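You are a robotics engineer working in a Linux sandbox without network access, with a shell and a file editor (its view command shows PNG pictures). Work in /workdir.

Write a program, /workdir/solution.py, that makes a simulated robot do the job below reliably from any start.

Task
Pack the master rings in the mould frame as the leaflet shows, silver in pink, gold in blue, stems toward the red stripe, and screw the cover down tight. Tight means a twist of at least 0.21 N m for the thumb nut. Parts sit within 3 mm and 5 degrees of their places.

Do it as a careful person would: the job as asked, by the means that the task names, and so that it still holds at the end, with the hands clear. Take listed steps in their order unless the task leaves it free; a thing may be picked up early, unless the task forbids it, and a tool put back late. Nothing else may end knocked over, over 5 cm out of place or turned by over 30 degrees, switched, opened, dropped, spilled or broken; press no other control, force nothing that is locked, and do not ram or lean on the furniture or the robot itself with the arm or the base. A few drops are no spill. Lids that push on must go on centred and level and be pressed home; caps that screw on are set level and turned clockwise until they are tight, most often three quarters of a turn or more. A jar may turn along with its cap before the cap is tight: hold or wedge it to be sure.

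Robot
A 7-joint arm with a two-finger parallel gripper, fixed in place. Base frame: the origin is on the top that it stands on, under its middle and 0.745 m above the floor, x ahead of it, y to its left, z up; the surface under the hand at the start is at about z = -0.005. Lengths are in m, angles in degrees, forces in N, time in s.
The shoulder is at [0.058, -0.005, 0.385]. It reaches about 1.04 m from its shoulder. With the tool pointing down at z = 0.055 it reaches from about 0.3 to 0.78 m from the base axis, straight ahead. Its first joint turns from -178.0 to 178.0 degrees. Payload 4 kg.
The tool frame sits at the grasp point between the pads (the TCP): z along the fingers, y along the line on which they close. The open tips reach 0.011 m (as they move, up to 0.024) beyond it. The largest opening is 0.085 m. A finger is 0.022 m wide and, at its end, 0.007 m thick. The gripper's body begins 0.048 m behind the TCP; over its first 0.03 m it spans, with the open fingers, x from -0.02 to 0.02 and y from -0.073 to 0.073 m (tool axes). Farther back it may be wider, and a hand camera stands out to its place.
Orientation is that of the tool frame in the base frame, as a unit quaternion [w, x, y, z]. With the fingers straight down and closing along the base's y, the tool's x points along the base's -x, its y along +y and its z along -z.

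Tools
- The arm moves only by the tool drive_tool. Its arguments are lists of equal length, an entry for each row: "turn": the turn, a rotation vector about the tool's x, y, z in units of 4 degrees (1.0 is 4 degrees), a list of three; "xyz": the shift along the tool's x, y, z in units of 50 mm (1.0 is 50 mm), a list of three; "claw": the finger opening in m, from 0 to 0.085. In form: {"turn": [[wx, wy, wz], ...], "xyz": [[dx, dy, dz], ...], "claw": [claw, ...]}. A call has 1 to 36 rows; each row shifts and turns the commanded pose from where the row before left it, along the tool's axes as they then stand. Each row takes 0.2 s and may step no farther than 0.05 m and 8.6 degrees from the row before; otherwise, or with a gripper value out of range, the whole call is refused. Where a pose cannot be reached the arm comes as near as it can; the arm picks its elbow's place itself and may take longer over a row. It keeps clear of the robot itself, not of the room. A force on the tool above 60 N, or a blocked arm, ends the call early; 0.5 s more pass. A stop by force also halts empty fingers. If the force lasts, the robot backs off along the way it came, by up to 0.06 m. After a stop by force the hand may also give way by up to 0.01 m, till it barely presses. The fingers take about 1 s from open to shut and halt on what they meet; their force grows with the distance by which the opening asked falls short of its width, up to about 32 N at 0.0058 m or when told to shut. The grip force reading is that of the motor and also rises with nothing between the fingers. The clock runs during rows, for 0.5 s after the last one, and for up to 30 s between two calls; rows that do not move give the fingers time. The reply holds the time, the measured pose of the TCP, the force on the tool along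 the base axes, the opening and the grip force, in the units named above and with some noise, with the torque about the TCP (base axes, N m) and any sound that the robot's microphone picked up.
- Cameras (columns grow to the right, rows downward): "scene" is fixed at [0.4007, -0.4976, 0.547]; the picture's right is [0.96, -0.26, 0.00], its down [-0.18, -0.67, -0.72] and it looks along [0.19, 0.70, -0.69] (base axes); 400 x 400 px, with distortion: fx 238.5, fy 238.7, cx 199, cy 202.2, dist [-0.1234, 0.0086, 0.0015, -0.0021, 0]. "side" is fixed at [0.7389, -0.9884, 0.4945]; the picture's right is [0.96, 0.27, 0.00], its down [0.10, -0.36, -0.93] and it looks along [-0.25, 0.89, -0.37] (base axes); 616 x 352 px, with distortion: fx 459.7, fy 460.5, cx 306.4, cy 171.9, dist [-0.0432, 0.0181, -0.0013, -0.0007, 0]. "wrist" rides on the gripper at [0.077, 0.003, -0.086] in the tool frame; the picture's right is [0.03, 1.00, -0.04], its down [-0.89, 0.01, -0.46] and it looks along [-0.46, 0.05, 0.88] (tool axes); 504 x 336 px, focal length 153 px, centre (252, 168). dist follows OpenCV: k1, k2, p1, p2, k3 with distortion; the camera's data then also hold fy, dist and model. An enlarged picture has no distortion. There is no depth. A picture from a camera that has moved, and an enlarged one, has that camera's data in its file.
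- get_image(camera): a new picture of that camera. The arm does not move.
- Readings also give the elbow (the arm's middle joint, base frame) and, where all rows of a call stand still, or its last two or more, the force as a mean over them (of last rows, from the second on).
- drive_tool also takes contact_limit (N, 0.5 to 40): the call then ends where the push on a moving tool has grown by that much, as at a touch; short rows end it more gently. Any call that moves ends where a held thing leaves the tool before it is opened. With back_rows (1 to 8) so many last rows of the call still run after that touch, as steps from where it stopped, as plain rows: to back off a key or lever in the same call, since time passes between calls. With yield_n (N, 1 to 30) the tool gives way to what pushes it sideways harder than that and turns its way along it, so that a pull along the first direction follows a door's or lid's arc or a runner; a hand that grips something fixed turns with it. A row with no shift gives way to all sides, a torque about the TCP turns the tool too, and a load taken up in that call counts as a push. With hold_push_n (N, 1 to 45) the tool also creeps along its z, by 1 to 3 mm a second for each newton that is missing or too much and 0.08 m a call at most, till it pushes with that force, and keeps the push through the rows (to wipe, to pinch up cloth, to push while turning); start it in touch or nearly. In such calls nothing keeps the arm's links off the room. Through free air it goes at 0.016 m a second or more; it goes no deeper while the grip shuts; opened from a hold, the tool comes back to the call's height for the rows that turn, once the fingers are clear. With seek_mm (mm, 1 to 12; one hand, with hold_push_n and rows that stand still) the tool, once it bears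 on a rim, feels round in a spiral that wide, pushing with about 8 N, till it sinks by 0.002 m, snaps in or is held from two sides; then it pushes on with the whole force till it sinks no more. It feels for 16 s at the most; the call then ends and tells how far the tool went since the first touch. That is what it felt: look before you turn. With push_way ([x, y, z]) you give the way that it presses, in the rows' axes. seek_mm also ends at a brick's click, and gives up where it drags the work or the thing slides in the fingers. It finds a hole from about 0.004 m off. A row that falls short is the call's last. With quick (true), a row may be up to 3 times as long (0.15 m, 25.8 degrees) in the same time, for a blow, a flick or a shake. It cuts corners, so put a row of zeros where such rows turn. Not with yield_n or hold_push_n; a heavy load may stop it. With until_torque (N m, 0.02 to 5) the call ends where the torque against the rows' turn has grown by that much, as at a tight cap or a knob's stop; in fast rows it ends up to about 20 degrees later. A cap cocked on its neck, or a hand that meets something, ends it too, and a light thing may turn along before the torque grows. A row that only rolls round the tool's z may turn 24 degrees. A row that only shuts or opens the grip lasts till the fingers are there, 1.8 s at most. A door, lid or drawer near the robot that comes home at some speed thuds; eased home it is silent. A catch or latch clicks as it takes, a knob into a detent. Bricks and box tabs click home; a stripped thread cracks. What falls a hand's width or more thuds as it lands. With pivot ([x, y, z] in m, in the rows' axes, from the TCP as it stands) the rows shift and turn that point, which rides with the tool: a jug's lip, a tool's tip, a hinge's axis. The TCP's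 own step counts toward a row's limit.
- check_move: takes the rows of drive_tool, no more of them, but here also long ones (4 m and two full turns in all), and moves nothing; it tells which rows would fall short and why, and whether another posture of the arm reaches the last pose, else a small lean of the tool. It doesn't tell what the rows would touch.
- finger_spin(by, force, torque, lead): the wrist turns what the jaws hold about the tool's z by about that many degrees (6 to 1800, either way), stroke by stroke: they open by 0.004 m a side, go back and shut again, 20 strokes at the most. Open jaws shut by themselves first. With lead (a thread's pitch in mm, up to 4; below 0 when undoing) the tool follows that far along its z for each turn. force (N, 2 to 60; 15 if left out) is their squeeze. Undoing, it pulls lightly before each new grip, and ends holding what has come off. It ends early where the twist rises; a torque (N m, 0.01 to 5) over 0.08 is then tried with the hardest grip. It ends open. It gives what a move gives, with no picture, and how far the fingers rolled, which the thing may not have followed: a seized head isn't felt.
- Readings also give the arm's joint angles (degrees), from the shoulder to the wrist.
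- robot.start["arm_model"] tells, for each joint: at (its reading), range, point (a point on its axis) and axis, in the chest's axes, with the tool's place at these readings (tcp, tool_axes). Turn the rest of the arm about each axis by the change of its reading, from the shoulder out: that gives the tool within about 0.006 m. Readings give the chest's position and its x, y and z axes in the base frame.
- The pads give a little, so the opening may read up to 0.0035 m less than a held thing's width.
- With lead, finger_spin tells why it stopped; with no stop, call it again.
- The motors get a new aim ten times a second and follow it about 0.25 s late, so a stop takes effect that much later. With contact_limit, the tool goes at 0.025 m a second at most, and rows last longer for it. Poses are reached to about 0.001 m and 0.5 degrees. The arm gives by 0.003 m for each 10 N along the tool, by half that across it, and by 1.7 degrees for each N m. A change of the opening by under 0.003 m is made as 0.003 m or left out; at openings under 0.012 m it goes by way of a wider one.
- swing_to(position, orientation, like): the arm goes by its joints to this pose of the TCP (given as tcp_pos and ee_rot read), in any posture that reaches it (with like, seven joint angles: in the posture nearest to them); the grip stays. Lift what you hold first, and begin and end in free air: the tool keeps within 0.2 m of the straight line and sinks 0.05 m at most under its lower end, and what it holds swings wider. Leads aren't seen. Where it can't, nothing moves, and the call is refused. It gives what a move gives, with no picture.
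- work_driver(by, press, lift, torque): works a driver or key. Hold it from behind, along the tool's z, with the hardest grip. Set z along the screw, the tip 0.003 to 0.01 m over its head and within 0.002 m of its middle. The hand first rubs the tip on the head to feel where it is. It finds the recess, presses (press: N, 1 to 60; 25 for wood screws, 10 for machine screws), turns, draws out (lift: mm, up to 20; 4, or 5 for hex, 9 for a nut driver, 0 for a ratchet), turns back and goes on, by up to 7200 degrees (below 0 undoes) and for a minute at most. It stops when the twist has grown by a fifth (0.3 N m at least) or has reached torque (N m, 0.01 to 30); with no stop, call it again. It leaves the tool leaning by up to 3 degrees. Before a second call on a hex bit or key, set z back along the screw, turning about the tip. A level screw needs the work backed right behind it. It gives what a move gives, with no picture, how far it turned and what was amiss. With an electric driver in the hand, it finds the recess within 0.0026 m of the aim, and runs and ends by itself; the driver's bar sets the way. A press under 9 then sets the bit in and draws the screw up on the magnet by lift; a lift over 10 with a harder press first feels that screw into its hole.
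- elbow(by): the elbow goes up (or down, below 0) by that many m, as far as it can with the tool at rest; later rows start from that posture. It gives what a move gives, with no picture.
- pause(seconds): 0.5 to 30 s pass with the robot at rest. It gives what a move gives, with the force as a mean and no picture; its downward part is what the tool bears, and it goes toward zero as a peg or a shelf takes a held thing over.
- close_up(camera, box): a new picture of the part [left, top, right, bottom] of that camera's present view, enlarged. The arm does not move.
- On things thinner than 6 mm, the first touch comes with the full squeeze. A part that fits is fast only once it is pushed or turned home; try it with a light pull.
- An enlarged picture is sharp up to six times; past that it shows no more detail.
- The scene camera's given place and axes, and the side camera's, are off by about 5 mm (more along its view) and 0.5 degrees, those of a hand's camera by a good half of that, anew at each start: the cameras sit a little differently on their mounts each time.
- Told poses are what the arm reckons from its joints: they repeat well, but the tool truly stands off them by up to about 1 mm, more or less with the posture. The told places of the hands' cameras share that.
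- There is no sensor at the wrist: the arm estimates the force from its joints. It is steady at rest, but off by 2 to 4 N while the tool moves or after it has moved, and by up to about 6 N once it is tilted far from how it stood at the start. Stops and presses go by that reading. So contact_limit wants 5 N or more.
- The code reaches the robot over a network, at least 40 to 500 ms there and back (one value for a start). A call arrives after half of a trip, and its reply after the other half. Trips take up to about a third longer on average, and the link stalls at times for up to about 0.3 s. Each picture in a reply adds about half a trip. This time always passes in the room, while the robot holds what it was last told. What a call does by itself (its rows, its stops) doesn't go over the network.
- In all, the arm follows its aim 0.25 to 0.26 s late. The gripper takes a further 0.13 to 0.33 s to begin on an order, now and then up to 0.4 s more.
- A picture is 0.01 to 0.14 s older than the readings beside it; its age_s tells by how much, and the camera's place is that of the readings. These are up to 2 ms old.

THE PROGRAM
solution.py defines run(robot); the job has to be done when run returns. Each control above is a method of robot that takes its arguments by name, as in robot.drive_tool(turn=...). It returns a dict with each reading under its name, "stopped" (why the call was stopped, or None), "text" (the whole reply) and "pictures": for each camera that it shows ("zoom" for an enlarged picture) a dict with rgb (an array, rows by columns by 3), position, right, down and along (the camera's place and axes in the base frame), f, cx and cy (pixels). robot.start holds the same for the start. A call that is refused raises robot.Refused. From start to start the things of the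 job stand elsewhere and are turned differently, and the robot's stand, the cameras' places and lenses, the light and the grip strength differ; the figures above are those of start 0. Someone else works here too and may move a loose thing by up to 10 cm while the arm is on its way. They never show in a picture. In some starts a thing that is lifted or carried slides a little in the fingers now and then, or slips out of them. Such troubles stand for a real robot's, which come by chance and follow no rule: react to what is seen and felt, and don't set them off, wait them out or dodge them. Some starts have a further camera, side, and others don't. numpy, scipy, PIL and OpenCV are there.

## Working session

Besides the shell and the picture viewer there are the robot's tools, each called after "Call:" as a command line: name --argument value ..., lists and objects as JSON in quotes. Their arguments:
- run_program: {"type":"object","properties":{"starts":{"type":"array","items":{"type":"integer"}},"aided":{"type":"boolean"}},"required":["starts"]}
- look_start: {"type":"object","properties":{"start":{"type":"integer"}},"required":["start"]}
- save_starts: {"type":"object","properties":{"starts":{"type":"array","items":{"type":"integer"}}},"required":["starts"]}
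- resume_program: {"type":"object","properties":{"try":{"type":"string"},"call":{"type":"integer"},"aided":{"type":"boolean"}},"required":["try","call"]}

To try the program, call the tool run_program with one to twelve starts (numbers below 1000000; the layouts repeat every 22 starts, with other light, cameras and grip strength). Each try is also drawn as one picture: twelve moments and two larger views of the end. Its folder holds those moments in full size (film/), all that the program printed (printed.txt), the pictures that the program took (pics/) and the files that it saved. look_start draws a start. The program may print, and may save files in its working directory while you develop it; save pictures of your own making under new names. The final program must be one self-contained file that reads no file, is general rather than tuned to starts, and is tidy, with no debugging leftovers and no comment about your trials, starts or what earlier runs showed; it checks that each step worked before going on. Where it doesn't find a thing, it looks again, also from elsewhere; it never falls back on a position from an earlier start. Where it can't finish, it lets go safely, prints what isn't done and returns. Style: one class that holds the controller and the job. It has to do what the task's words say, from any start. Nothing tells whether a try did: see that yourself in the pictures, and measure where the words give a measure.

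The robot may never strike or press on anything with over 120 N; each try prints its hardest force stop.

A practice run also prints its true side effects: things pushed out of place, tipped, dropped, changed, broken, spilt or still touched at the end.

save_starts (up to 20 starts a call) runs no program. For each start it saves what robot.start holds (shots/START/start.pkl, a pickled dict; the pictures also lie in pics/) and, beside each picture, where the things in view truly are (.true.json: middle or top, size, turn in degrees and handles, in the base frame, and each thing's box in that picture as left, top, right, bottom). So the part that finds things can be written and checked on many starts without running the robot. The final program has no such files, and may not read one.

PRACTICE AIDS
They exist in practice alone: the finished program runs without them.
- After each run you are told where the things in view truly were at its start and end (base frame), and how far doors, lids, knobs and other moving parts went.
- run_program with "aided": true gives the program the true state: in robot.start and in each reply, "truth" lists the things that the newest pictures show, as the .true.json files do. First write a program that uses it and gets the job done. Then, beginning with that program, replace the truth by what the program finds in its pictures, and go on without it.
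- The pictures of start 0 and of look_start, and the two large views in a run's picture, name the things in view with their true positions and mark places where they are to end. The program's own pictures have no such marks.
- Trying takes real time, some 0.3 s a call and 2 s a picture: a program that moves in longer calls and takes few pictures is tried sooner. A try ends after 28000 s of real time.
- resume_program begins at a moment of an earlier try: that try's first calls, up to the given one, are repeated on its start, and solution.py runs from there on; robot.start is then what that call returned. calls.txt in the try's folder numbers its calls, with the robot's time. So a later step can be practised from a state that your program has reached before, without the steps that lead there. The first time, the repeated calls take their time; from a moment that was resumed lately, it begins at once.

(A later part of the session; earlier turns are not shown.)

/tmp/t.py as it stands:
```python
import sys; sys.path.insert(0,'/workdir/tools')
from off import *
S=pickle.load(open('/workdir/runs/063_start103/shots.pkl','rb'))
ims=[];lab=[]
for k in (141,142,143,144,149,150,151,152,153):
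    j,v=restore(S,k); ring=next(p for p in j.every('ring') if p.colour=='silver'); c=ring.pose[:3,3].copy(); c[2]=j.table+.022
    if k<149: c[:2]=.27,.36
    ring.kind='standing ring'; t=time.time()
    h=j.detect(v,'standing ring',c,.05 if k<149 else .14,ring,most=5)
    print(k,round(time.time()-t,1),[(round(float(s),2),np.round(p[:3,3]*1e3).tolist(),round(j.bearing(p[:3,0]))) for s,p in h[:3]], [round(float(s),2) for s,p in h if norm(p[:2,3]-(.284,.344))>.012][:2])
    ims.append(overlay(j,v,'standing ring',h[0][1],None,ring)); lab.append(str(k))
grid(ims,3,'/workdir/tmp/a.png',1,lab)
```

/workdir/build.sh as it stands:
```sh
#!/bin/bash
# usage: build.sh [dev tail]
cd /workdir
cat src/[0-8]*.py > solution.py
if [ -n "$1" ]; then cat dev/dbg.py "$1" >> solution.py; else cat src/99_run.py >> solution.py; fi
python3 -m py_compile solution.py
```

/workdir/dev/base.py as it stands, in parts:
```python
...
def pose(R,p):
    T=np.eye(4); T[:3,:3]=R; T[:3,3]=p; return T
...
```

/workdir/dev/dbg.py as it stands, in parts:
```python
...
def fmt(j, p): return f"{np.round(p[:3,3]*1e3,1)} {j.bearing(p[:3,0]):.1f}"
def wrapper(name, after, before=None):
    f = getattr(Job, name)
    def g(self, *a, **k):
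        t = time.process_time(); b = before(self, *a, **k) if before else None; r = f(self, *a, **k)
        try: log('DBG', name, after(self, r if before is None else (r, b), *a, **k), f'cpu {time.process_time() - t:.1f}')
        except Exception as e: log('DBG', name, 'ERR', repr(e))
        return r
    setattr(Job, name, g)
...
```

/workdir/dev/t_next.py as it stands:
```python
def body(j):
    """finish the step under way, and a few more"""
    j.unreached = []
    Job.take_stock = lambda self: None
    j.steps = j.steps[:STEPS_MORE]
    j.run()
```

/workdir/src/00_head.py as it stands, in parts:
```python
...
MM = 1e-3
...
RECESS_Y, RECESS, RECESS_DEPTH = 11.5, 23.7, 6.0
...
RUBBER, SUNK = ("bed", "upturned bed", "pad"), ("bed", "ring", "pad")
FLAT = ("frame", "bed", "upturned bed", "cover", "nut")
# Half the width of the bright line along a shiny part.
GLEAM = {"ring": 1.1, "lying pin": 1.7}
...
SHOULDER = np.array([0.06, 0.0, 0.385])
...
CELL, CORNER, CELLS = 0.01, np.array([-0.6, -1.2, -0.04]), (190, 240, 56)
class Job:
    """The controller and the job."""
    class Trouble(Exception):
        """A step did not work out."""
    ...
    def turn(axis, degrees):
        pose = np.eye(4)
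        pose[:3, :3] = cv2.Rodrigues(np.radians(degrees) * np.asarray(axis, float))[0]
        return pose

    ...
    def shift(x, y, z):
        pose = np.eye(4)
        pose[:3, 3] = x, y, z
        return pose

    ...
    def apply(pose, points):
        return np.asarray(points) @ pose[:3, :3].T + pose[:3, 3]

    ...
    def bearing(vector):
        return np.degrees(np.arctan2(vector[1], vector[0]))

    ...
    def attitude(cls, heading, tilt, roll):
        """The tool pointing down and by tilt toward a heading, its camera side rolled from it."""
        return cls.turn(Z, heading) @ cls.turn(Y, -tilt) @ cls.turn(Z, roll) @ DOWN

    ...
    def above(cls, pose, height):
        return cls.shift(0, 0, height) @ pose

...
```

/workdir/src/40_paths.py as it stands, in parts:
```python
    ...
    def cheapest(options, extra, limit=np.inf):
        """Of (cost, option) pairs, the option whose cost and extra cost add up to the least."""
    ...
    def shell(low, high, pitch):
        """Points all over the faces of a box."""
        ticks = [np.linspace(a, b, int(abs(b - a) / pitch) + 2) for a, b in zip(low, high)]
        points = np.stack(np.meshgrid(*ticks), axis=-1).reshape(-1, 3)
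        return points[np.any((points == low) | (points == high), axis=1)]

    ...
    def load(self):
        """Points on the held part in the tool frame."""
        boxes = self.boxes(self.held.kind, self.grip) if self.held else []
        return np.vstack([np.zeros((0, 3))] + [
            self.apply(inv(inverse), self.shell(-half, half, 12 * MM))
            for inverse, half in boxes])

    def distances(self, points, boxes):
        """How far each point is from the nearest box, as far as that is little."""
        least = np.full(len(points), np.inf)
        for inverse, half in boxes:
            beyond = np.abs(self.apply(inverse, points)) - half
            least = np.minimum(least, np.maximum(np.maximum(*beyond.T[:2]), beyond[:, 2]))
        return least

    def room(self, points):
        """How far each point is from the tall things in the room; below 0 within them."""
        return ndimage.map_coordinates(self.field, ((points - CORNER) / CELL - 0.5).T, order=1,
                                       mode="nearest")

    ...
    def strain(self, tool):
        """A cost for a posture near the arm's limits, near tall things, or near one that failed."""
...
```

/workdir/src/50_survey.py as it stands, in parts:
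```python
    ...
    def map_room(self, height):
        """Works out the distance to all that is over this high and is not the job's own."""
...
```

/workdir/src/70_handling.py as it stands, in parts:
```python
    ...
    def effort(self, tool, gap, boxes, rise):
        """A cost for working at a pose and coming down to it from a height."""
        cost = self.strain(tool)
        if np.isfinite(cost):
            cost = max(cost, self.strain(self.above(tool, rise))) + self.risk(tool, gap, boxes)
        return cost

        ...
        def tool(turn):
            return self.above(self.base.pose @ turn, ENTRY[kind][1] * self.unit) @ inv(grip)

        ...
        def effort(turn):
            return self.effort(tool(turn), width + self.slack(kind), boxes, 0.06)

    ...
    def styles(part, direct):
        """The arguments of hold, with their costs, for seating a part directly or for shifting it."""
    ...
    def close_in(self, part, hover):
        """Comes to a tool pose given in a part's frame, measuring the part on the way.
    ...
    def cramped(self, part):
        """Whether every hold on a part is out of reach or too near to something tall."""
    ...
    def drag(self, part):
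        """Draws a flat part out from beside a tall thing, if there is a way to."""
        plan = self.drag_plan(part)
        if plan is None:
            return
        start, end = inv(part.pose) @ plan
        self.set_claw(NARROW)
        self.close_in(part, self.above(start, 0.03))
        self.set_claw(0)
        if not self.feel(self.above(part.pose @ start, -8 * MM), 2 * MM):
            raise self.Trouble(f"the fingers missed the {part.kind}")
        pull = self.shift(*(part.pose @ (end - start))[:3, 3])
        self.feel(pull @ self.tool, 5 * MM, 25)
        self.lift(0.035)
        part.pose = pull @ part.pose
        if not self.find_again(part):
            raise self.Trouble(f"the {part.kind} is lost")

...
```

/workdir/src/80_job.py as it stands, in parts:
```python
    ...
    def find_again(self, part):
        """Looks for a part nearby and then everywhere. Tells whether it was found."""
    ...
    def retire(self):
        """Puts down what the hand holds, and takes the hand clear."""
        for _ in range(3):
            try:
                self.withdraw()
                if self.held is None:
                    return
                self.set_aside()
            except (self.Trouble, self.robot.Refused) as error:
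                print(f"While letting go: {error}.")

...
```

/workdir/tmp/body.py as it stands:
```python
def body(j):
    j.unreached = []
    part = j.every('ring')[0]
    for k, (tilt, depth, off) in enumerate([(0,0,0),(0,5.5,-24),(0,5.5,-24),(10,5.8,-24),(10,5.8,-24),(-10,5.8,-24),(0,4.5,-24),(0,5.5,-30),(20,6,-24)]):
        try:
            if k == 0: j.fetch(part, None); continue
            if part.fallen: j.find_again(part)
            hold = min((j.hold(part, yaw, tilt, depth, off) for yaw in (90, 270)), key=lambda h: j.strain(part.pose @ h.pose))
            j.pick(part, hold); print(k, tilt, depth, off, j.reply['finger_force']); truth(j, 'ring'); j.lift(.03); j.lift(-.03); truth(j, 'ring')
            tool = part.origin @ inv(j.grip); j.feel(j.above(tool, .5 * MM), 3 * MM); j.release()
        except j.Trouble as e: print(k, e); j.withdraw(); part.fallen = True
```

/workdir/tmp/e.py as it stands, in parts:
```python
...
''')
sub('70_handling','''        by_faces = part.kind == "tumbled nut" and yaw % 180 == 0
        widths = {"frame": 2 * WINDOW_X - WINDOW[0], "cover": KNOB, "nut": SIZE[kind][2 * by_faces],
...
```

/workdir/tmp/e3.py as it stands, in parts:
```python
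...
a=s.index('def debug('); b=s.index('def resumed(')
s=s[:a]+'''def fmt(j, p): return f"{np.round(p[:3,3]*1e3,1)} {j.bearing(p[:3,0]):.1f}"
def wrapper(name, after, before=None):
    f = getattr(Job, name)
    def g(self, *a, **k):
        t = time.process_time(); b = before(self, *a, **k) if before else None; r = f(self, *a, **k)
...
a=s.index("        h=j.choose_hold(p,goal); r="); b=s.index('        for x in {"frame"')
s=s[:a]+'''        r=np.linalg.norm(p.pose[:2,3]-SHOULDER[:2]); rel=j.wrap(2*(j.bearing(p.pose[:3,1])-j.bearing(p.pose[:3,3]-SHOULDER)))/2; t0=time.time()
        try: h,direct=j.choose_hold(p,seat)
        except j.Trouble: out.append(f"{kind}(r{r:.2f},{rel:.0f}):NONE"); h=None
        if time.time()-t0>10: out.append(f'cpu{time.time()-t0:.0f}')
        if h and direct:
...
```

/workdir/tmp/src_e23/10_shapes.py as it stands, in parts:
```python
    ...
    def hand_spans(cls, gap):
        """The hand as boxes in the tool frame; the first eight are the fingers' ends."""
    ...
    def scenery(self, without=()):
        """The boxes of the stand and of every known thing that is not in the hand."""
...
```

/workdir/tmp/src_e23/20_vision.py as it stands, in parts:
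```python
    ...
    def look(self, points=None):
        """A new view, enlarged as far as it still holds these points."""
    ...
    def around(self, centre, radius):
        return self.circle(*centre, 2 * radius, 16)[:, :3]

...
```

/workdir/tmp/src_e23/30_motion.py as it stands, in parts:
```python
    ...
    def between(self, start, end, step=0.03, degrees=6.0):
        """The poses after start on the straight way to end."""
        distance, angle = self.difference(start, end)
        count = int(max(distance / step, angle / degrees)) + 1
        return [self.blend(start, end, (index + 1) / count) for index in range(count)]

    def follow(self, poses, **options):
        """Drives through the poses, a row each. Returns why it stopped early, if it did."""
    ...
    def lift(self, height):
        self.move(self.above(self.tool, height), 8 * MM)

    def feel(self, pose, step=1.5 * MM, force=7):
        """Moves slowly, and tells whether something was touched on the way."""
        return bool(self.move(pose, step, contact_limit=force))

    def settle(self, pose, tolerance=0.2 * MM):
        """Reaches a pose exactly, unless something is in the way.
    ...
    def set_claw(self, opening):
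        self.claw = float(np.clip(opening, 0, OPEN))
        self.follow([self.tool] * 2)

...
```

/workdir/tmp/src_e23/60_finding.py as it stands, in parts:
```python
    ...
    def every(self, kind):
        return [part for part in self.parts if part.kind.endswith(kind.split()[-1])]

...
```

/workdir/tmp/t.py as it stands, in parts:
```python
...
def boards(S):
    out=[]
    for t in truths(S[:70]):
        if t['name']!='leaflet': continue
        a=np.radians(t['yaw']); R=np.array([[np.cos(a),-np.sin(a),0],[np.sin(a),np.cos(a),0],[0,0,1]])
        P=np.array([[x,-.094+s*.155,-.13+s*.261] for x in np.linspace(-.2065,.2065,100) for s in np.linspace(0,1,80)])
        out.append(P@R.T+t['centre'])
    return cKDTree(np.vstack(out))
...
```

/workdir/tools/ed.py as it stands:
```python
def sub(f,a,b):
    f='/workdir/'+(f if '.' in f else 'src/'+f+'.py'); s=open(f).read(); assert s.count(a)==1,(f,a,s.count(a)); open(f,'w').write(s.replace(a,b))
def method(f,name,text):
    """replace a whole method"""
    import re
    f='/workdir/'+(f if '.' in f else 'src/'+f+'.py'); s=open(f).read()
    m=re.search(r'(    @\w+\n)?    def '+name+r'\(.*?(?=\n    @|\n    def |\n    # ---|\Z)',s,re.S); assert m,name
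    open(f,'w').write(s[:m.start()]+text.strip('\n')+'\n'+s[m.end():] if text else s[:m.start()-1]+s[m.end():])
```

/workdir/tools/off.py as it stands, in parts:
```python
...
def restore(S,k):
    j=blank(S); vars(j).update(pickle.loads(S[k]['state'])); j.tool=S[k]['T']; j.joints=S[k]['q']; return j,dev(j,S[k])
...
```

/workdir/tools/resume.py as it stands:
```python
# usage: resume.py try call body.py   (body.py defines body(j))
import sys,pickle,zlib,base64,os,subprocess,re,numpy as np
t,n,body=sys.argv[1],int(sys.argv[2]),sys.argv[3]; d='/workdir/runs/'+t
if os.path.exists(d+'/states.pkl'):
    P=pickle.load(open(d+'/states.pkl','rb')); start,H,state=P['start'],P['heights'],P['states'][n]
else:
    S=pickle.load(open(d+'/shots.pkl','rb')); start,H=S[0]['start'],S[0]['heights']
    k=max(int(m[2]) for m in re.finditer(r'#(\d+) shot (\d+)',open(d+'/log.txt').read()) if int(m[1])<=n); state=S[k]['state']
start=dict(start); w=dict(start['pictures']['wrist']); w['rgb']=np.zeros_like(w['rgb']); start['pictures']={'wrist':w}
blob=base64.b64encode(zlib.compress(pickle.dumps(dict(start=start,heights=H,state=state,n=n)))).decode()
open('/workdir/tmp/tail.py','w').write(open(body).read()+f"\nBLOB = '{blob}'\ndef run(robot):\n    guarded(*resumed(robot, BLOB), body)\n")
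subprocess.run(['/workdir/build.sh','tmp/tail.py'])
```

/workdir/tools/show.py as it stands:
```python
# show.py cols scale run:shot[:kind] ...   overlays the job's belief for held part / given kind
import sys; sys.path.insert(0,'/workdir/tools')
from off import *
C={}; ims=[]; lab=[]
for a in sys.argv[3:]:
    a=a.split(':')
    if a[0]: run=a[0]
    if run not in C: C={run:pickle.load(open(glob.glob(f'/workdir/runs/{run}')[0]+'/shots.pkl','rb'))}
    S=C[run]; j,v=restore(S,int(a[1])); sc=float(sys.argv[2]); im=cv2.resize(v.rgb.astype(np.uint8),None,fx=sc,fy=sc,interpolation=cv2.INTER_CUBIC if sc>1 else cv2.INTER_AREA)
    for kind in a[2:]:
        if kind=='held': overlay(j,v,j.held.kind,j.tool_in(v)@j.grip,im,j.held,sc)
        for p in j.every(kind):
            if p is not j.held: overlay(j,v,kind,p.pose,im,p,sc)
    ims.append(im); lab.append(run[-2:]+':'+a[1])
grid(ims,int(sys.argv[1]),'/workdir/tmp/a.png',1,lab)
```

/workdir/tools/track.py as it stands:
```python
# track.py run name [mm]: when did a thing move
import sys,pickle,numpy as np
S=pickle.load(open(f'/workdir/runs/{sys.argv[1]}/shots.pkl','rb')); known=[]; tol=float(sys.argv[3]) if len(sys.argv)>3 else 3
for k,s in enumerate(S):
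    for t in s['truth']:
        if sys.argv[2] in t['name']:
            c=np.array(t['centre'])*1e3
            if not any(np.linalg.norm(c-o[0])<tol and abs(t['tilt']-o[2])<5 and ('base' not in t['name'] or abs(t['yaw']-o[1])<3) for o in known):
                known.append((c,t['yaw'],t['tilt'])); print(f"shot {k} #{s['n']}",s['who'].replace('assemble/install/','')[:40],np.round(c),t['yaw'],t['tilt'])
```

```bash
cd /workdir; grep -n "DBG\|drag/feel\|stopped\|blocked" runs/077_start125/log.txt | cut -c1-230 | head -90
```

```text
1:DBG drag_plan bed (array([504.33, 697.54,  31.27]), array([-80.,   0.,   0.]), array([ 0.63,  0.12, -0.77])) cpu 3.5
8:DBG sight bed blue r0.015 [539.9 693.8   5.6] -111.7 [1. 1. 1.] cpu 0.0
14:DBG sight bed blue r0.015 [539.9 693.6   3.1] -111.7 [1.   1.   0.97] cpu 0.0
15:DBG measure bed [540.  693.9   3.7] -111.7 True TRUE [-0.5  0.8  1.1] yaw -0.3 tilt 0/0 cpu 0.0
16:DBG close_in bed [539.6 693.8   3.7] -111.7 TRUE [-0.7  1.2  1.1] yaw -0.3 tilt 0/0 cpu 0.6
18:#474 t776.6 assemble/install/fetch/drag/feel 21 {'contact_limit': 7} [504.  698.1  27.7] q [ 70  89   4  25  41  52 -23] F [2.1, 0.0, -0.3] M [-0.03, -0.04, 0.13] gap 0.0 20.8 stopped in row 21: the force on the tool changed by
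19:#475 t780.7 assemble/install/fetch/drag/feel 17 {'contact_limit': 25} [422.7 696.8  27.2] q [ 78  83   7  40  42  49 -34] F [1.5, 1.2, -1.1] M [-0.18, 0.06, 0.13] gap 0.0 21.0 
26:DBG sight bed blue r0.020 NONE TRUE [-29.8  74.7   1.1] yaw -0.3 tilt 0/0 cpu 0.0
32:DBG sight bed blue r0.020 NONE TRUE [-29.8  74.7   1.1] yaw -0.3 tilt 0/0 cpu 0.0
39:DBG sight bed blue r0.130 [539.8 694.5   6. ] -111.6 [1. 1. 1.] cpu 0.1
45:DBG sight bed blue r0.020 [539.9 694.1   5.9] -111.6 [1. 1. 1.] cpu 0.0
46:DBG measure bed [540.  694.3   5.3] -111.6 True TRUE [ 0.3  0.1 -0.4] yaw -0.4 tilt 0/0 cpu 0.0
47:DBG find_again bed True [540.  694.3   5.3] -111.6 cpu 2.1
48:DBG drag_plan bed (array([504.  , 697.61,  31.1 ]), array([-80.,   0.,   0.]), array([ 0.63,  0.12, -0.77])) cpu 3.7
55:DBG sight bed blue r0.015 [539.2 694.1   5.7] -111.6 [1. 1. 1.] cpu 0.0
61:DBG sight bed blue r0.015 [539.6 695.    5.2] -111.7 [1.  1.  0.9] cpu 0.0
62:DBG measure bed [539.9 694.4   3.8] -111.7 True TRUE [0.3 0.2 1.1] yaw -0.3 tilt 0/0 cpu 0.0
63:DBG close_in bed [540.4 694.5   3.8] -111.6 TRUE [ 0.6 -0.2  1.1] yaw -0.4 tilt 0/0 cpu 0.8
65:#510 t839.5 assemble/install/fetch/drag/feel 20 {'contact_limit': 7} [504.2 698.3  27.3] q [ 70  89   3  26  41  51 -22] F [0.7, 1.7, 3.3] M [-0.42, 0.04, 0.09] gap 0.0 21.3 
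66:DBG TROUBLE the fingers missed the bed run/run/assemble/install/fetch/drag
76:DBG sight base None r0.020 [221.5 413.9   6.2] -113.6 [0.79 1.    nan 1.  ] cpu 0.1
82:DBG sight base None r0.020 [221.2 414.8   6.2] -113.4 [0.94 1.    nan 1.  ] cpu 0.0
83:DBG measure base [221.3 414.2   6.2] -113.4 True TRUE [ 0.3 -0.2 -0.5] yaw 0.4 tilt 0/0 cpu 0.0
84:DBG find_again base True [221.3 414.2   6.2] -113.4 cpu 2.8
92:DBG sight bed blue r0.020 [539.8 694.4   5. ] -111.7 [1. 1. 1.] cpu 0.0
99:DBG sight bed blue r0.020 [539.6 693.9   5.8] -111.6 [1. 1. 1.] cpu 0.0
100:DBG measure bed [539.9 694.2   5.2] -111.7 True TRUE [ 0.2  0.2 -0.3] yaw -0.3 tilt 0/0 cpu 0.0
101:DBG find_again bed True [539.9 694.2   5.2] -111.7 cpu 0.9
102:DBG drag_plan bed (array([503.92, 697.55,  30.95]), array([-80.,   0.,   0.]), array([ 0.63,  0.12, -0.77])) cpu 3.7
110:DBG sight bed blue r0.015 [539.1 694.2   5.5] -111.6 [1. 1. 1.] cpu 0.0
116:DBG sight bed blue r0.015 [539.2 694.7   4.6] -111.7 [1.   1.   0.93] cpu 0.0
117:DBG measure bed [539.5 694.4   4. ] -111.6 True TRUE [0.2 0.6 0.9] yaw -0.4 tilt 0/0 cpu 0.0
118:DBG close_in bed [539.5 694.5   4. ] -111.7 TRUE [0.2 0.7 0.9] yaw -0.3 tilt 0/0 cpu 0.8
120:#551 t911.9 assemble/install/fetch/drag/feel 20 {'contact_limit': 7} [503.1 699.2  27.2] q [ 70  89   3  25  41  52 -22] F [1.6, 0.2, 3.8] M [-0.4, -0.04, 0.19] gap 0.0 20.5 
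121:DBG TROUBLE the fingers missed the bed run/run/assemble/install/fetch/drag
131:DBG sight base None r0.020 [221.6 414.1   6.2] -113.5 [0.8 0.8 nan 1. ] cpu 0.1
137:DBG sight base None r0.020 [221.1 414.8   6.2] -113.4 [0.94 1.    nan 1.  ] cpu 0.0
138:DBG measure base [221.2 414.5   6.2] -113.4 True TRUE [ 0.5  0.  -0.5] yaw 0.4 tilt 0/0 cpu 0.0
139:DBG find_again base True [221.2 414.5   6.2] -113.4 cpu 2.7
147:DBG sight bed blue r0.020 [540.1 694.5   5.1] -111.7 [1. 1. 1.] cpu 0.0
154:DBG sight bed blue r0.020 [539.6 693.9   5.7] -111.8 [1. 1. 1.] cpu 0.0
155:DBG measure bed [540.3 694.3   4.7] -111.7 True TRUE [ 0.4 -0.1  0.2] yaw -0.3 tilt 0/0 cpu 0.0
156:DBG find_again bed True [540.3 694.3   4.7] -111.7 cpu 0.9
157:DBG drag_plan bed (array([504.27, 697.69,  30.43]), array([-80.,   0.,   0.]), array([ 0.63,  0.12, -0.77])) cpu 3.5
165:DBG sight bed blue r0.015 [539.  694.3   5.2] -111.7 [1. 1. 1.] cpu 0.0
171:DBG sight bed blue r0.015 [539.5 694.3   4.2] -111.8 [1. 1. 1.] cpu 0.0
172:DBG measure bed [539.3 694.3   4.3] -111.8 True TRUE [0.  0.8 0.5] yaw -0.2 tilt 0/0 cpu 0.0
173:DBG close_in bed [539.4 694.3   4.3] -111.8 TRUE [0.1 0.7 0.5] yaw -0.2 tilt 0/0 cpu 0.6
175:#592 t985.1 assemble/install/fetch/drag/feel 20 {'contact_limit': 7} [503.7 698.4  27.2] q [ 70  89   3  25  41  52 -22] F [-0.4, -0.3, 3.0] M [-0.28, -0.07, 0.25] gap 0.0 21.0 
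176:DBG TROUBLE the fingers missed the bed run/run/assemble/install/fetch/drag
186:DBG sight base None r0.020 [221.5 414.1   6.2] -113.5 [0.85 0.77  nan 1.  ] cpu 0.1
192:DBG sight base None r0.020 [220.9 414.8   6.2] -113.4 [0.91 1.    nan 1.  ] cpu 0.0
193:DBG measure base [221.1 414.5   6.2] -113.4 True TRUE [ 0.5  0.2 -0.5] yaw 0.4 tilt 0/0 cpu 0.0
194:DBG find_again base True [221.1 414.5   6.2] -113.4 cpu 2.7
202:DBG sight bed blue r0.020 [539.6 694.6   5.1] -111.8 [1. 1. 1.] cpu 0.0
209:DBG sight bed blue r0.020 [539.5 694.2   5.4] -111.8 [1. 1. 1.] cpu 0.0
210:DBG measure bed [539.8 694.4   5. ] -111.8 True TRUE [ 0.3  0.4 -0.1] yaw -0.2 tilt 0/0 cpu 0.0
211:DBG find_again bed True [539.8 694.4   5. ] -111.8 cpu 0.9
212:DBG drag_plan bed (array([503.79, 697.81,  30.75]), array([-80.,   0.,   0.]), array([ 0.63,  0.12, -0.77])) cpu 3.6
220:DBG sight bed blue r0.015 [539.3 694.4   5.2] -111.8 [1. 1. 1.] cpu 0.0
226:DBG sight bed blue r0.015 [539.  694.7   4.6] -111.8 [1.   1.   0.97] cpu 0.0
227:DBG measure bed [539.4 694.5   4.2] -111.8 True TRUE [0.2 0.7 0.6] yaw -0.2 tilt 0/0 cpu 0.0
228:DBG close_in bed [539.2 694.5   4.2] -111.8 TRUE [0.2 0.9 0.6] yaw -0.2 tilt 0/0 cpu 0.6
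230:#633 t1058.8 assemble/install/fetch/drag/feel 20 {'contact_limit': 7} [503.3 699.1  27.9] q [ 70  89   2  24  41  52 -22] F [1.7, 1.4, 0.0] M [-0.23, -0.1, 0.13] gap 0.0 21.0 stopped in row 20: the force on the tool changed by
231:#634 t1062.7 assemble/install/fetch/drag/feel 16 {'contact_limit': 25} [423.7 698.6  26.9] q [ 77  84   5  39  43  49 -33] F [0.7, 3.0, -2.1] M [-0.35, -0.25, -0.07] gap 0.0 20.9 
238:DBG sight bed blue r0.020 NONE TRUE [-29.1  74.2   0.6] yaw -0.2 tilt 0/0 cpu 0.0
244:DBG sight bed blue r0.020 NONE TRUE [-29.1  74.2   0.6] yaw -0.2 tilt 0/0 cpu 0.0
251:DBG sight bed blue r0.130 [538.9 694.9   6.1] -111.7 [1. 1. 1.] cpu 0.1
257:DBG sight bed blue r0.020 [538.7 694.6   5.9] -111.8 [1. 1. 1.] cpu 0.0
258:DBG measure bed [538.9 694.8   5.3] -111.8 True TRUE [ 0.7  0.4 -0.5] yaw -0.2 tilt 0/0 cpu 0.0
259:DBG find_again bed True [538.9 694.8   5.3] -111.8 cpu 2.0
260:DBG drag_plan bed (array([502.88, 698.16,  31.11]), array([-80.,   0.,   0.]), array([ 0.63,  0.12, -0.77])) cpu 3.7
267:DBG sight bed blue r0.015 [538.3 694.4   5.2] -111.8 [1. 1. 1.] cpu 0.0
273:DBG sight bed blue r0.015 [538.5 694.9   4.6] -111.8 [1. 1. 1.] cpu 0.0
274:DBG measure bed [538.7 694.6   4. ] -111.8 True TRUE [0.4 0.5 0.9] yaw -0.2 tilt 0/0 cpu 0.0
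275:DBG close_in bed [538.8 694.6   4. ] -111.8 TRUE [0.5 0.4 0.9] yaw -0.2 tilt 0/0 cpu 0.6
277:#669 t1122.4 assemble/install/fetch/drag/feel 20 {'contact_limit': 7} [503.1 699.4  27.9] q [ 70  89   3  25  42  52 -22] F [0.8, 0.2, -0.7] M [-0.09, -0.18, 0.32] gap 0.0 20.6 stopped in row 20: the force on the tool changed 
278:#670 t1126.3 assemble/install/fetch/drag/feel 16 {'contact_limit': 25} [422.2 698.   27.4] q [ 78  83   6  40  43  49 -34] F [2.3, 2.1, -2.9] M [-0.16, -0.03, 0.2] gap 0.0 20.9 
285:DBG sight bed blue r0.020 NONE TRUE [-30.   74.3   0.9] yaw -0.2 tilt 0/0 cpu 0.0
291:DBG sight bed blue r0.020 NONE TRUE [-30.   74.3   0.9] yaw -0.2 tilt 0/0 cpu 0.0
298:DBG sight bed blue r0.130 [538.2 695.3   6.5] -111.8 [1. 1. 1.] cpu 0.2
304:DBG sight bed blue r0.020 [538.1 694.8   5.8] -111.8 [1. 1. 1.] cpu 0.0
305:DBG measure bed [538.3 695.1   4.9] -111.8 True TRUE [-0.2  0.7  0. ] yaw -0.2 tilt 0/0 cpu 0.0
306:DBG find_again bed True [538.3 695.1   4.9] -111.8 cpu 2.2
307:DBG choose_hold bed yaw 165 tilt 25 direct False side (0, 0) cpu 0.5
311:DBG sight bed blue r0.015 [537.8 695.2   4.7] -111.8 [1. 1. 1.] cpu 0.0
314:DBG sight bed blue r0.015 [538.5 695.    4.6] -111.8 [1. 1. 1.] cpu 0.0
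315:DBG measure bed [538.2 694.9   3.9] -111.8 True TRUE [-0.4  0.7  1. ] yaw -0.2 tilt 0/0 cpu 0.0
316:DBG close_in bed [538.4 694.8   3.9] -111.8 TRUE [-0.4  0.5  1. ] yaw -0.2 tilt 0/0 cpu 0.2
321:#702 t1174.7 assemble/install/fetch/pick/lift 5  [537.3 693.4  33.8] q [56 84  0 28  0 43 -3] F [2.3, 1.2, -1.7] M [0.05, 0.12, 0.2] gap 68.0 4.4 stopped in row 4: the held thing left the tool; the commanded pose is 
```

```bash
cd /workdir; export OMP_NUM_THREADS=1; python - <<'EOF'
import sys; sys.path.insert(0,'tools')
from ed import *
sub('70_handling','''        if not self.feel(self.above(part.pose @ start, -8 * MM), 2 * MM):
            raise self.Trouble(f"the fingers missed the {part.kind}")
        pull = self.shift(*(part.pose @ (end - start))[:3, 3])
        self.feel(pull @ self.tool, 5 * MM, 25)
''','''        self.feel(self.above(part.pose @ start, -3 * MM), 3 * MM)
        pull = self.shift(*(part.pose @ (end - start))[:3, 3])
        self.follow([self.tool] * 5 + self.between(self.tool, pull @ self.tool, 5 * MM),
                    hold_push_n=10, push_way=(-self.tool[2, :3]).tolist())
''')
EOF
cat > tmp/b.py <<'EOF'
def body(j):
    j.unreached = []
    bed = [p for p in j.every('bed') if p.seat is None][0]
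    for _ in range(2):
        if j.cramped(bed): j.drag(bed)
EOF
python tools/resume.py 075_start125 461 tmp/b.py
```

```text
(no output)
```

Call:
resume_program --try "075_start125" --call 461 --aided true

```text
start 125: the program ran to its end; ended at 1259 s after 369 calls; force stops 0; side effects: none; picture: runs/078_start125/film.png
truly, at the start (base frame, m): mould clamp base middle [0.221, 0.414, 0.02], turned -113.0 degrees; double mould frame middle [0.186, 0.203, 0.002], turned -17.0 degrees; cover plate middle [0.134, 0.663, 0.006], turned -77.0 degrees; guide pin middle [0.323, 0.25, 0.016], turned 162.0 degrees; rubber bed middle [0.257, 0.604, -0.001], turned -74.0 degrees; master ring middle [0.358, 0.461, 0.017], turned -91.0 degrees; rubber pad middle [0.242, 0.778, 0.008], turned -70.0 degrees; guide pin middle [0.328, 0.211, 0.016], turned 55.0 degrees; rubber bed middle [0.541, 0.694, -0.001], turned -112.0 degrees; master ring middle [0.358, 0.402, 0.017], turned -90.0 degrees; rubber pad middle [0.323, 0.049, 0.008], turned -91.0 degrees; thumb nut middle [0.302, 0.093, 0.0], turned 152.0 degrees; thumb nut middle [0.378, 0.25, 0.0], turned -71.0 degrees
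truly, at the end (base frame, m): mould clamp base middle [0.221, 0.414, 0.02], turned -113.0 degrees; double mould frame middle [0.221, 0.415, 0.016], turned 67.0 degrees; cover plate middle [0.134, 0.663, 0.006], turned -77.0 degrees; rubber bed middle [0.234, 0.444, 0.012], turned -113.0 degrees; master ring middle [0.358, 0.461, 0.017], turned -91.0 degrees; rubber pad middle [0.242, 0.778, 0.008], turned -70.0 degrees; guide pin middle [0.186, 0.429, 0.018], turned 123.0 degrees; rubber bed middle [0.502, 0.705, 0.028], turned -102.0 degrees; master ring middle [0.358, 0.402, 0.017], turned -90.0 degrees; rubber pad middle [0.323, 0.049, 0.008], turned -91.0 degrees; thumb nut middle [0.302, 0.093, 0.0], turned 152.0 degrees; thumb nut middle [0.378, 0.25, 0.0], turned -71.0 degrees; leaflet middle [0.414, -0.343, 0.123], turned -91.0 degrees
FAILED Trouble('the bed is lost')
real 388 cpu 123 MB 455
```

```bash
cd /workdir; grep -n "DBG find\|DBG drag\|TROUB\|drag/feel\|drag [0-9]\|stopped\|blocked" runs/078_start125/log.txt | cut -c1-260 | head -40
```

```text
1:DBG drag_plan bed (array([504.33, 697.54,  31.27]), array([-80.,   0.,   0.]), array([ 0.63,  0.12, -0.77])) cpu 3.8
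18:#474 t775.0 drag/feel 12 {'contact_limit': 7} [505.  697.   28.3] q [ 70  89   3  26  41  51 -22] F [1.2, 1.7, -1.1] M [-0.36, -0.13, 0.15] gap 0.0 20.7 
19:#475 t780.1 drag 22 {'hold_push_n': 10, 'push_way': [-0.32056325118252926, -0.5569710439179418, 0.7661739086057712]} [433.3 699.7  16.1] q [ 77  86   7  37  42  49 -34] F [8.7, 1.6, 10.1] M [-0.21, -0.2, 0.18] gap 0.0 20.3 
413:DBG find_again bed False [460.3 694.2   3.8] -111.7 cpu 116.6
414:DBG TROUBLE the bed is lost run/drag
```

```bash
cd /workdir; sed -n 17,40p runs/078_start125/log.txt | cut -c1-200; python tools/track.py 078_start125 'rubber bed' | head; python tools/show.py 3 0.8 078_start125:1 :2 :3 :4 :5 :6
```

```text
#473 t771.9 drag/set_claw 2  [503.9 697.7  60.5] q [ 70  85   3  29  41  52 -22] F [0.0, 2.1, -2.8] M [-0.28, -0.37, 0.06] gap 0.0 21.0 
#474 t775.0 drag/feel 12 {'contact_limit': 7} [505.  697.   28.3] q [ 70  89   3  26  41  51 -22] F [1.2, 1.7, -1.1] M [-0.36, -0.13, 0.15] gap 0.0 20.7 
#475 t780.1 drag 22 {'hold_push_n': 10, 'push_way': [-0.32056325118252926, -0.5569710439179418, 0.7661739086057712]} [433.3 699.7  16.1] q [ 77  86   7  37  42  49 -34] F [8.7, 1.6, 10.1] M [-0.21, -0
#476 t781.8 drag/lift 5  [425.1 698.1  39.2] q [ 78  82   6  40  42  49 -33] F [1.4, 2.7, -1.9] M [-0.38, 0.03, 0.02] gap 0.0 21.3 
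#477 t783.6 drag/find_again/inspect/face/try_travel 4  [404.7 732.   94.2] q [ 79  82   4  28  39  60 -25] F [0.7, 1.9, -1.4] M [-0.19, -0.12, -0.16] gap 0.0 20.5 
#478 t786.3 drag/find_again/inspect/face/try_travel/swing 0  [407.8 726.9 106.5] q [ 65  68   0  56   6  27 -55] F [0.6, 2.3, -0.7] M [-0.34, 0.02, 0.1] gap 0.0 20.8 
#479 t787.5 drag/find_again/inspect/face/try_travel/swing/rest 0 {'seconds': 0.5} [407.6 727.1 105.7] q [ 65  68   0  55   6  28 -55] F [0.5, 2.3, -0.7] M [-0.34, 0.01, 0.11] gap 0.0 20.9 
#480 t788.5 drag/find_again/inspect/face/try_travel 2  [408.  726.3 106.1] q [ 65  68   0  56   6  27 -55] F [0.5, 2.1, -1.1] M [-0.26, -0.03, 0.12] gap 0.0 21.0 
#481 shot 2 drag/find_again/inspect/sight/look
DBG sight bed blue r0.020 NONE TRUE [-25.4  34.8  30.1] yaw 9.7 tilt 90/0 cpu 0.0
#482 t790.3 drag/find_again/inspect/face/try_travel 2  [407.9 726.2 105.9] q [ 65  68   0  56   6  27 -55] F [0.4, 2.1, -1.0] M [-0.27, -0.03, 0.12] gap 0.0 20.9 
#483 t793.2 drag/find_again/inspect/face/try_travel/swing 0  [355.3 697.7  94.4] q [ 73  62   6  86 -16 -12 -41] F [1.6, 3.7, -1.8] M [-0.25, 0.18, 0.04] gap 0.0 21.0 
#484 t794.4 drag/find_again/inspect/face/try_travel/swing/rest 0 {'seconds': 0.5} [355.1 697.7  93.9] q [ 73  62   6  85 -16 -12 -41] F [1.7, 3.5, -1.8] M [-0.24, 0.19, 0.06] gap 0.0 21.0 
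#485 t795.5 drag/find_again/inspect/face/try_travel 2  [353.5 698.1  92.6] q [ 74  63   7  86 -16 -13 -41] F [0.8, 2.9, -1.6] M [-0.23, 0.04, -0.01] gap 0.0 21.0 
#486 shot 3 drag/find_again/inspect/sight/look
DBG sight bed blue r0.020 NONE TRUE [-25.4  34.8  30.1] yaw 9.7 tilt 90/0 cpu 0.0
#487 t797.1 drag/find_again/inspect/face/try_travel 2  [353.6 698.3  95.3] q [ 74  62   7  86 -16 -12 -41] F [0.0, 2.8, -2.0] M [-0.19, 0.0, -0.1] gap 0.0 20.9 
#488 t799.4 drag/find_again/inspect/face/try_travel/swing 0  [362.  744.1 157.7] q [ 70  60   4  67  -8  16 -45] F [1.1, 2.1, -2.2] M [-0.16, 0.06, -0.14] gap 0.0 21.5 
#489 t801.9 drag/find_again/inspect/face/try_travel/swing 0  [411.2 731.4 250.3] q [ 66  58   2  50   2  43 -52] F [1.3, 2.0, -1.3] M [-0.21, 0.13, 0.05] gap 0.0 20.8 
#490 t803.1 drag/find_again/inspect/face/try_travel/swing/rest 0 {'seconds': 0.5} [411.2 731.5 250.5] q [ 66  58   2  50   2  43 -52] F [1.3, 2.1, -1.4] M [-0.22, 0.12, 0.04] gap 0.0 21.4 
#491 t804.2 drag/find_again/inspect/face/try_travel 2  [410.5 732.6 250.3] q [ 66  58   2  48   2  44 -52] F [0.8, 2.2, -1.0] M [-0.17, 0.07, 0.06] gap 0.0 21.2 
#492 shot 4 drag/find_again/inspect/sight/look
DBG sight bed blue r0.130 NONE TRUE [-25.4  34.8  30.1] yaw 9.7 tilt 90/0 cpu 0.1
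#493 t806.5 drag/find_again/inspect/face/try_travel 5  [455.5 608.4 228.4] q [ 54  47  -4  76   1  26 -42] F [1.7, 2.8, -1.6] M [-0.37, 0.17, 0.3] gap 0.0 21.4 
shot 0 #467 drag/close_in/sight/look [234. 444.  12.] -113.0 0
shot 0 #467 drag/close_in/sight/look [541. 694.  -1.] -112.0 0
shot 2 #481 drag/find_again/inspect/sight/look [502. 705.  28.] -102.0 90
```

View /workdir/tmp/a.png

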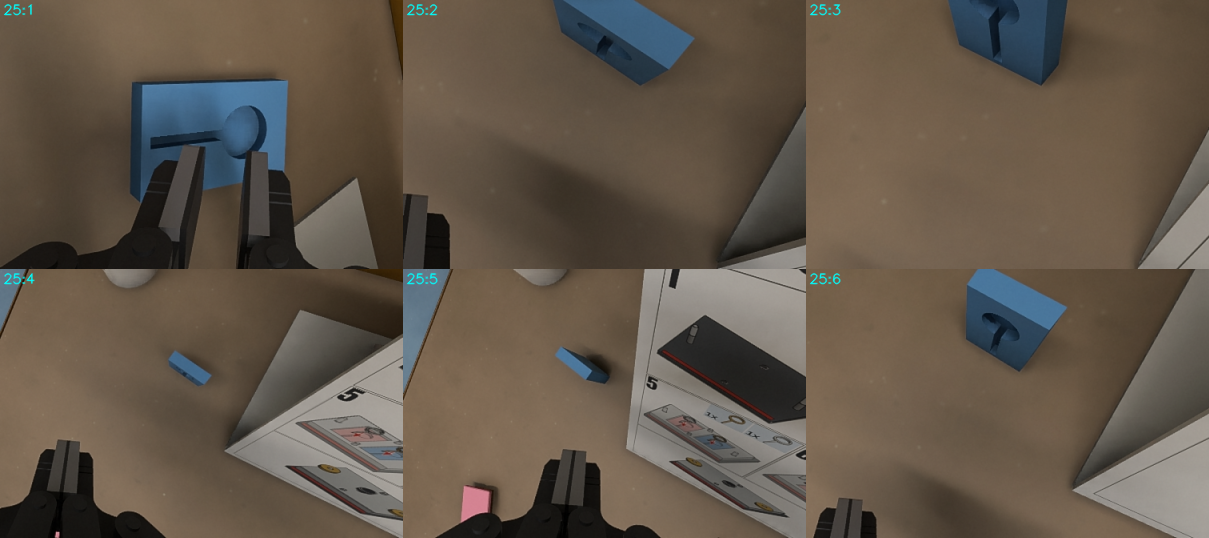

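```bash
cd /workdir; export OMP_NUM_THREADS=1; cat > tmp/t3.py <<'EOF'
exec(open('/workdir/tmp/t.py').read().split("for run in")[0])
S=pickle.load(open('/workdir/runs/075_start125/shots.pkl','rb')); B=boards(S)
j,v=restore(S,123); j.heights=S[0]['heights']; j.map_room(.03)
part=[p for p in j.parts if p.kind=='bed' and p.colour=='blue'][0]
middle=part.pose[:3,3]; spot=j.apply(part.pose,Y*RECESS_Y*j.unit)
pts0=np.vstack([j.shell(*sp,.005) for sp in j.hand_spans(0)])
out=[]
for heading,tilt,roll in itertools.product(range(-60,1,5),range(25,66,5),range(-150,181,30)):
    tool=j.attitude(j.bearing(middle-SHOULDER)+heading,tilt,roll)
    skin=j.apply(tool,j.skin(0)[0]); top=skin[:,2].min()+4*MM; sunk=skin[skin[:,2]<top]
    tool[:3,3]=spot-np.r_[sunk[:,:2].mean(0),top]
    s=j.strain(tool)
    if np.isfinite(s):
        P=j.apply(tool,pts0); d=B.query(P)[0]
        out.append((round(d.min()*1e3),heading,tilt,roll,round(s,1),round(j.room(P).min()*1e3),pts0[d.argmin()],round(norm(sunk[:,:2]-sunk[:,:2].mean(0),axis=1).max()*1e3)))
for o in sorted(out,key=lambda o:-o[0])[:16]: print(o)
EOF
python tmp/t3.py
```

```text
(3, -50, 55, 30, np.float64(1.8), -7, array([-0.02 ,  0.062, -0.08 ]), 12)
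(3, -40, 65, 90, np.float64(1.4), -20, array([-0.045, -0.04 , -0.15 ]), 20)
(2, -45, 40, 30, np.float64(1.7), -6, array([-0.063,  0.025, -0.08 ]), 8)
(2, -45, 60, 30, np.float64(0.5), -13, array([-0.068,  0.02 , -0.094]), 112)
(2, -40, 35, 0, np.float64(1.4), -15, array([-0.02 ,  0.057, -0.095]), 8)
(2, -40, 35, 180, np.float64(1.4), -15, array([ 0.02 , -0.057, -0.095]), 8)
(2, -40, 40, 60, np.float64(0.7), -20, array([-0.068,  0.02 , -0.098]), 10)
(2, -40, 60, 0, 0.0, -17, array([-0.04 ,  0.04 , -0.095]), 113)
(2, -40, 60, 90, np.float64(1.7), -17, array([-0.045, -0.045, -0.15 ]), 20)
(2, -35, 60, 90, np.float64(0.9), -21, array([-0.045, -0.036, -0.155]), 20)
(2, -35, 65, 120, np.float64(1.1), -8, array([-0.045, -0.045, -0.15 ]), 0)
(2, -30, 40, 0, 0.0, -24, array([ 0.007,  0.04 , -0.11 ]), 8)
(1, -50, 50, -60, np.float64(3.5), -27, array([ 0.1  , -0.009, -0.098]), 78)
(1, -50, 50, -30, np.float64(1.8), -12, array([ 0.011,  0.062, -0.08 ]), 7)
(1, -50, 55, -30, np.float64(1.6), -11, array([ 0.02 ,  0.057, -0.08 ]), 12)
(1, -50, 55, 0, np.float64(1.7), -6, array([ 0.02 ,  0.062, -0.085]), 9)
```

```bash
cd /workdir; export OMP_NUM_THREADS=1; python - <<'EOF'
import sys; sys.path.insert(0,'tools')
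from ed import *
method('70_handling','cramped','')
method('70_handling','drag_plan','''    def hook(self, bed):
        """For a bed with no hold clear of tall things, a clearer pose with a finger in its recess."""
        least, options = 90, []
        for _, style in sorted(self.styles(bed, False)):
            hold = self.hold(bed, *style)
            least = min(least, self.effort(bed.pose @ hold.pose, hold.opening, [], 0.04))
            if least < 30:
                return None
        recess, boxes = self.apply(bed.pose, Y * RECESS_Y * self.unit), self.scenery([bed])
        for heading, tilt, roll in itertools.product(range(-60, 61, 5), range(25, 56, 5), range(-60, 61, 30)):
            tool = self.attitude(self.bearing(recess - SHOULDER) + heading, tilt, roll)
            skin = self.apply(tool, self.skin(0)[0])
            rim = skin[:, 2].min() + 4.5 * MM
            tool[:3, 3] = recess - (*skin[skin[:, 2] < rim, :2].mean(axis=0), rim)
            options.append((abs(tilt - 35) / 10, tool))
        return self.cheapest(options, lambda tool: self.effort(tool, 0, boxes, 0.04), least)
''')
method('70_handling','drag','''    def drag(self, bed, hook):
        """Draws a bed into the open by its recess."""
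        def crowding(way):
            path = bed.pose[:3, 3] + np.outer(np.linspace(0.3, 1, 8), way)
            space = np.minimum(self.distances(path, boxes), self.room(path) + CELL)
            return (100 * max(0, 1 - space.min() / 0.06) ** 2 + 100 * max(0, 0.15 - self.room(path)[-1])
                    + self.effort(self.shift(*way / 4) @ hook, 0, boxes, 0.04)
                    + self.effort(self.shift(*way) @ hook, 0, boxes, 0.04))

        boxes, inside = self.scenery([bed]), inv(bed.pose) @ hook
        way = self.cheapest([(0, distance * self.turn(Z, direction)[:3, 0])
                             for distance in (0.1, 0.15) for direction in range(0, 360, 10)], crowding)
        if way is None:
            return
        self.set_claw(0)
        self.close_in(bed, self.above(inside, 0.03))
        self.settle(self.above(bed.pose @ inside, 8 * MM), 0.5 * MM)
        self.feel(bed.pose @ inside)
        self.feel(self.shift(*way) @ bed.pose @ inside, 5 * MM, 15)
        self.lift(0.035)
        bed.pose = self.shift(*way) @ bed.pose
        if not self.find_again(bed):
            raise self.Trouble("the bed is lost")
''')
sub('80_job','''        for _ in range(2):
            if part.kind in FLAT and self.cramped(part):
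                self.drag(part)
''','''        for _ in range(3):
            hook = self.hook(part) if part.kind == "bed" else None
            if hook is not None:
                self.drag(part, hook)
''')
sub('00_head','''FLAT = ("frame", "bed", "upturned bed", "cover", "nut")
''','')
EOF
sed -i '$d' dev/dbg.py; cat >> dev/dbg.py <<'EOF'
wrapper('drag', lambda j, r, bed, h: f"{h[:3,3]*1e3} {h[:3,2]} {h[:3,0]} room {j.room(j.apply(h, j.skin(0)[0])).min()*1e3:.0f} -> {fmt(j, bed.pose)}")
EOF
cat > tmp/t3.py <<'EOF'
exec(open('/workdir/tmp/t.py').read().split("for run in")[0])
for run in ('075_start125','063_start103','046_start81','070_start116','069_start94','066_start94'):
    S=pickle.load(open(f'/workdir/runs/{run}/shots.pkl','rb')); B=boards(S)
    k=[k for k,s in enumerate(S) if len(pickle.loads(s['state'])['steps'])==9][0]
    j,v=restore(S,k); j.heights=S[0]['heights']; j.map_room(.03); del S
    for part in j.every('bed'):
        t=time.time(); a=j.hook(part)
        if a is None: print(run,None); continue
        P=j.apply(a,j.skin(0)[0])
        print(run,'hook',a[:3,3],a[:3,2],a[:3,0],'room',round(j.room(P).min()*1e3),'true',round(B.query(P)[0].min()*1e3),'strain',j.strain(a),f'{time.time()-t:.1f}s')
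EOF
python tmp/t3.py; (echo "STEPS_MORE = 1"; cat dev/t_next.py) > tmp/b.py; python tools/resume.py 075_start125 461 tmp/b.py
```

```text
075_start125 None
075_start125 hook [0.543 0.691 0.028] [ 0.634  0.107 -0.766] [0.571 0.603 0.557] room -5 true 3 strain 1.8230495939390856 1.7s
063_start103 None
063_start103 hook [0.543 0.69  0.027] [ 0.634  0.106 -0.766] [0.572 0.603 0.557] room -5 true 3 strain 1.7985837737233354 1.8s
046_start81 None
046_start81 hook [0.542 0.69  0.027] [ 0.697  0.117 -0.707] [0.521 0.594 0.612] room -7 true 2 strain 1.2679821528268485 1.8s
070_start116 None
070_start116 None
069_start94 None
069_start94 NoneTraceback (most recent call last):
  File "/workdir/tmp/t3.py", line 4, in <module>
    k=[k for k,s in enumerate(S) if len(pickle.loads(s['state'])['steps'])==9][0]
      ~~~~~~~~~~~~~~~~~~~~~~~~~~~~~~~~~~~~~~~~~~~~~~~~~~~~~~~~~~~~~~~~~~~~~~~~^^^
IndexError: list index out of range
```

Call:
resume_program --try "075_start125" --call 461 --aided true

```text
start 125: the program ran to its end; ended at 965 s after 133 calls; force stops 0; side effects: none; picture: runs/079_start125/film.png
truly, at the start (base frame, m): mould clamp base middle [0.221, 0.414, 0.02], turned -113.0 degrees; double mould frame middle [0.186, 0.203, 0.002], turned -17.0 degrees; cover plate middle [0.134, 0.663, 0.006], turned -77.0 degrees; guide pin middle [0.323, 0.25, 0.016], turned 162.0 degrees; rubber bed middle [0.257, 0.604, -0.001], turned -74.0 degrees; master ring middle [0.358, 0.461, 0.017], turned -91.0 degrees; rubber pad middle [0.242, 0.778, 0.008], turned -70.0 degrees; guide pin middle [0.328, 0.211, 0.016], turned 55.0 degrees; rubber bed middle [0.541, 0.694, -0.001], turned -112.0 degrees; master ring middle [0.358, 0.402, 0.017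], turned -90.0 degrees; rubber pad middle [0.323, 0.049, 0.008], turned -91.0 degrees; thumb nut middle [0.302, 0.093, 0.0], turned 152.0 degrees; thumb nut middle [0.378, 0.25, 0.0], turned -71.0 degrees
truly, at the end (base frame, m): mould clamp base middle [0.221, 0.414, 0.02], turned -113.0 degrees; double mould frame middle [0.221, 0.415, 0.016], turned 67.0 degrees; cover plate middle [0.134, 0.663, 0.006], turned -77.0 degrees; guide pin middle [0.256, 0.399, 0.018], turned -113.0 degrees; rubber bed middle [0.234, 0.444, 0.012], turned -113.0 degrees; master ring middle [0.358, 0.461, 0.017], turned -91.0 degrees; rubber pad middle [0.242, 0.778, 0.008], turned -70.0 degrees; guide pin middle [0.186, 0.429, 0.018], turned 123.0 degrees; rubber bed middle [0.208, 0.385, 0.012], turned -113.0 degrees; master ring middle [0.358, 0.402, 0.017], turned -90.0 degrees; rubber pad middle [0.323, 0.049, 0.008], turned -91.0 degrees; thumb nut middle [0.302, 0.093, 0.0], turned 152.0 degrees; thumb nut middle [0.378, 0.25, 0.0], turned -71.0 degrees; ring rest middle [0.372, 0.431, 0.005], turned -90.0 degrees; pin block middle [0.331, 0.186, 0.001], turned -83.0 degrees; leaflet middle [0.524, 0.415, 0.123], turned -90.0 degrees
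The mould is packed, and both nuts are tight.
real 165 cpu 11 MB 277
```

```bash
cd /workdir; grep -n "DBG find\|DBG drag\|TROUB\|drag/feel\|choose\|blocked" runs/079_start125/log.txt | cut -c1-260 | head -40; python tools/track.py 079_start125 leaflet
```

```text
37:#492 t801.9 assemble/install/fetch/drag/feel 6 {'contact_limit': 7} [543.5 690.9  26.9] q [ 67  93   1  16  40  54 -46] F [1.1, 1.7, -0.9] M [-0.26, -0.04, 0.17] gap 0.0 20.8 
38:#493 t808.8 assemble/install/fetch/drag/feel 31 {'contact_limit': 15} [395.  717.9  29.1] q [ 80  86   5  32  41  55 -62] F [2.9, 0.9, 1.6] M [0.0, -0.08, 0.26] gap 0.0 20.9 
59:DBG find_again bed True [430.8 710.8   4.9] -103.7 cpu 0.9
60:DBG drag [542.74 690.66  27.91] [ 0.63  0.11 -0.77] [0.57 0.6  0.56] room -5 -> [430.8 710.8   4.9] -103.7 cpu 4.7
61:DBG choose_hold bed yaw 180 tilt 15 direct False side (0, 0) cpu 0.6
100:DBG choose_hold bed yaw 90 tilt 0 direct True side (90, -15) cpu 0.1
shot 0 #468 fetch/drag/close_in/sight/look [524. 415. 123.] -90.0 0
```

```bash
cd /workdir; export OMP_NUM_THREADS=1; cat > tmp/b.py <<'EOF'
def body(j):
    j.unreached = []
    bed = [p for p in j.every('bed') if p.seat is None][0]
    feel = Job.feel
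    def f(self, pose, step=1.5*MM, force=7):
        if force != 15: return feel(self, pose, step, force)
        self.look(self.around(self.apply(self.tool, Z*.024), .06))
        for p in self.between(self.tool, pose, .021):
            feel(self, p, step, force); self.look(self.around(self.apply(self.tool, Z*.024), .06))
    Job.feel = f
    j.drag(bed, j.hook(bed))
EOF
python tools/resume.py 075_start125 461 tmp/b.py
```

```text
(no output)
```

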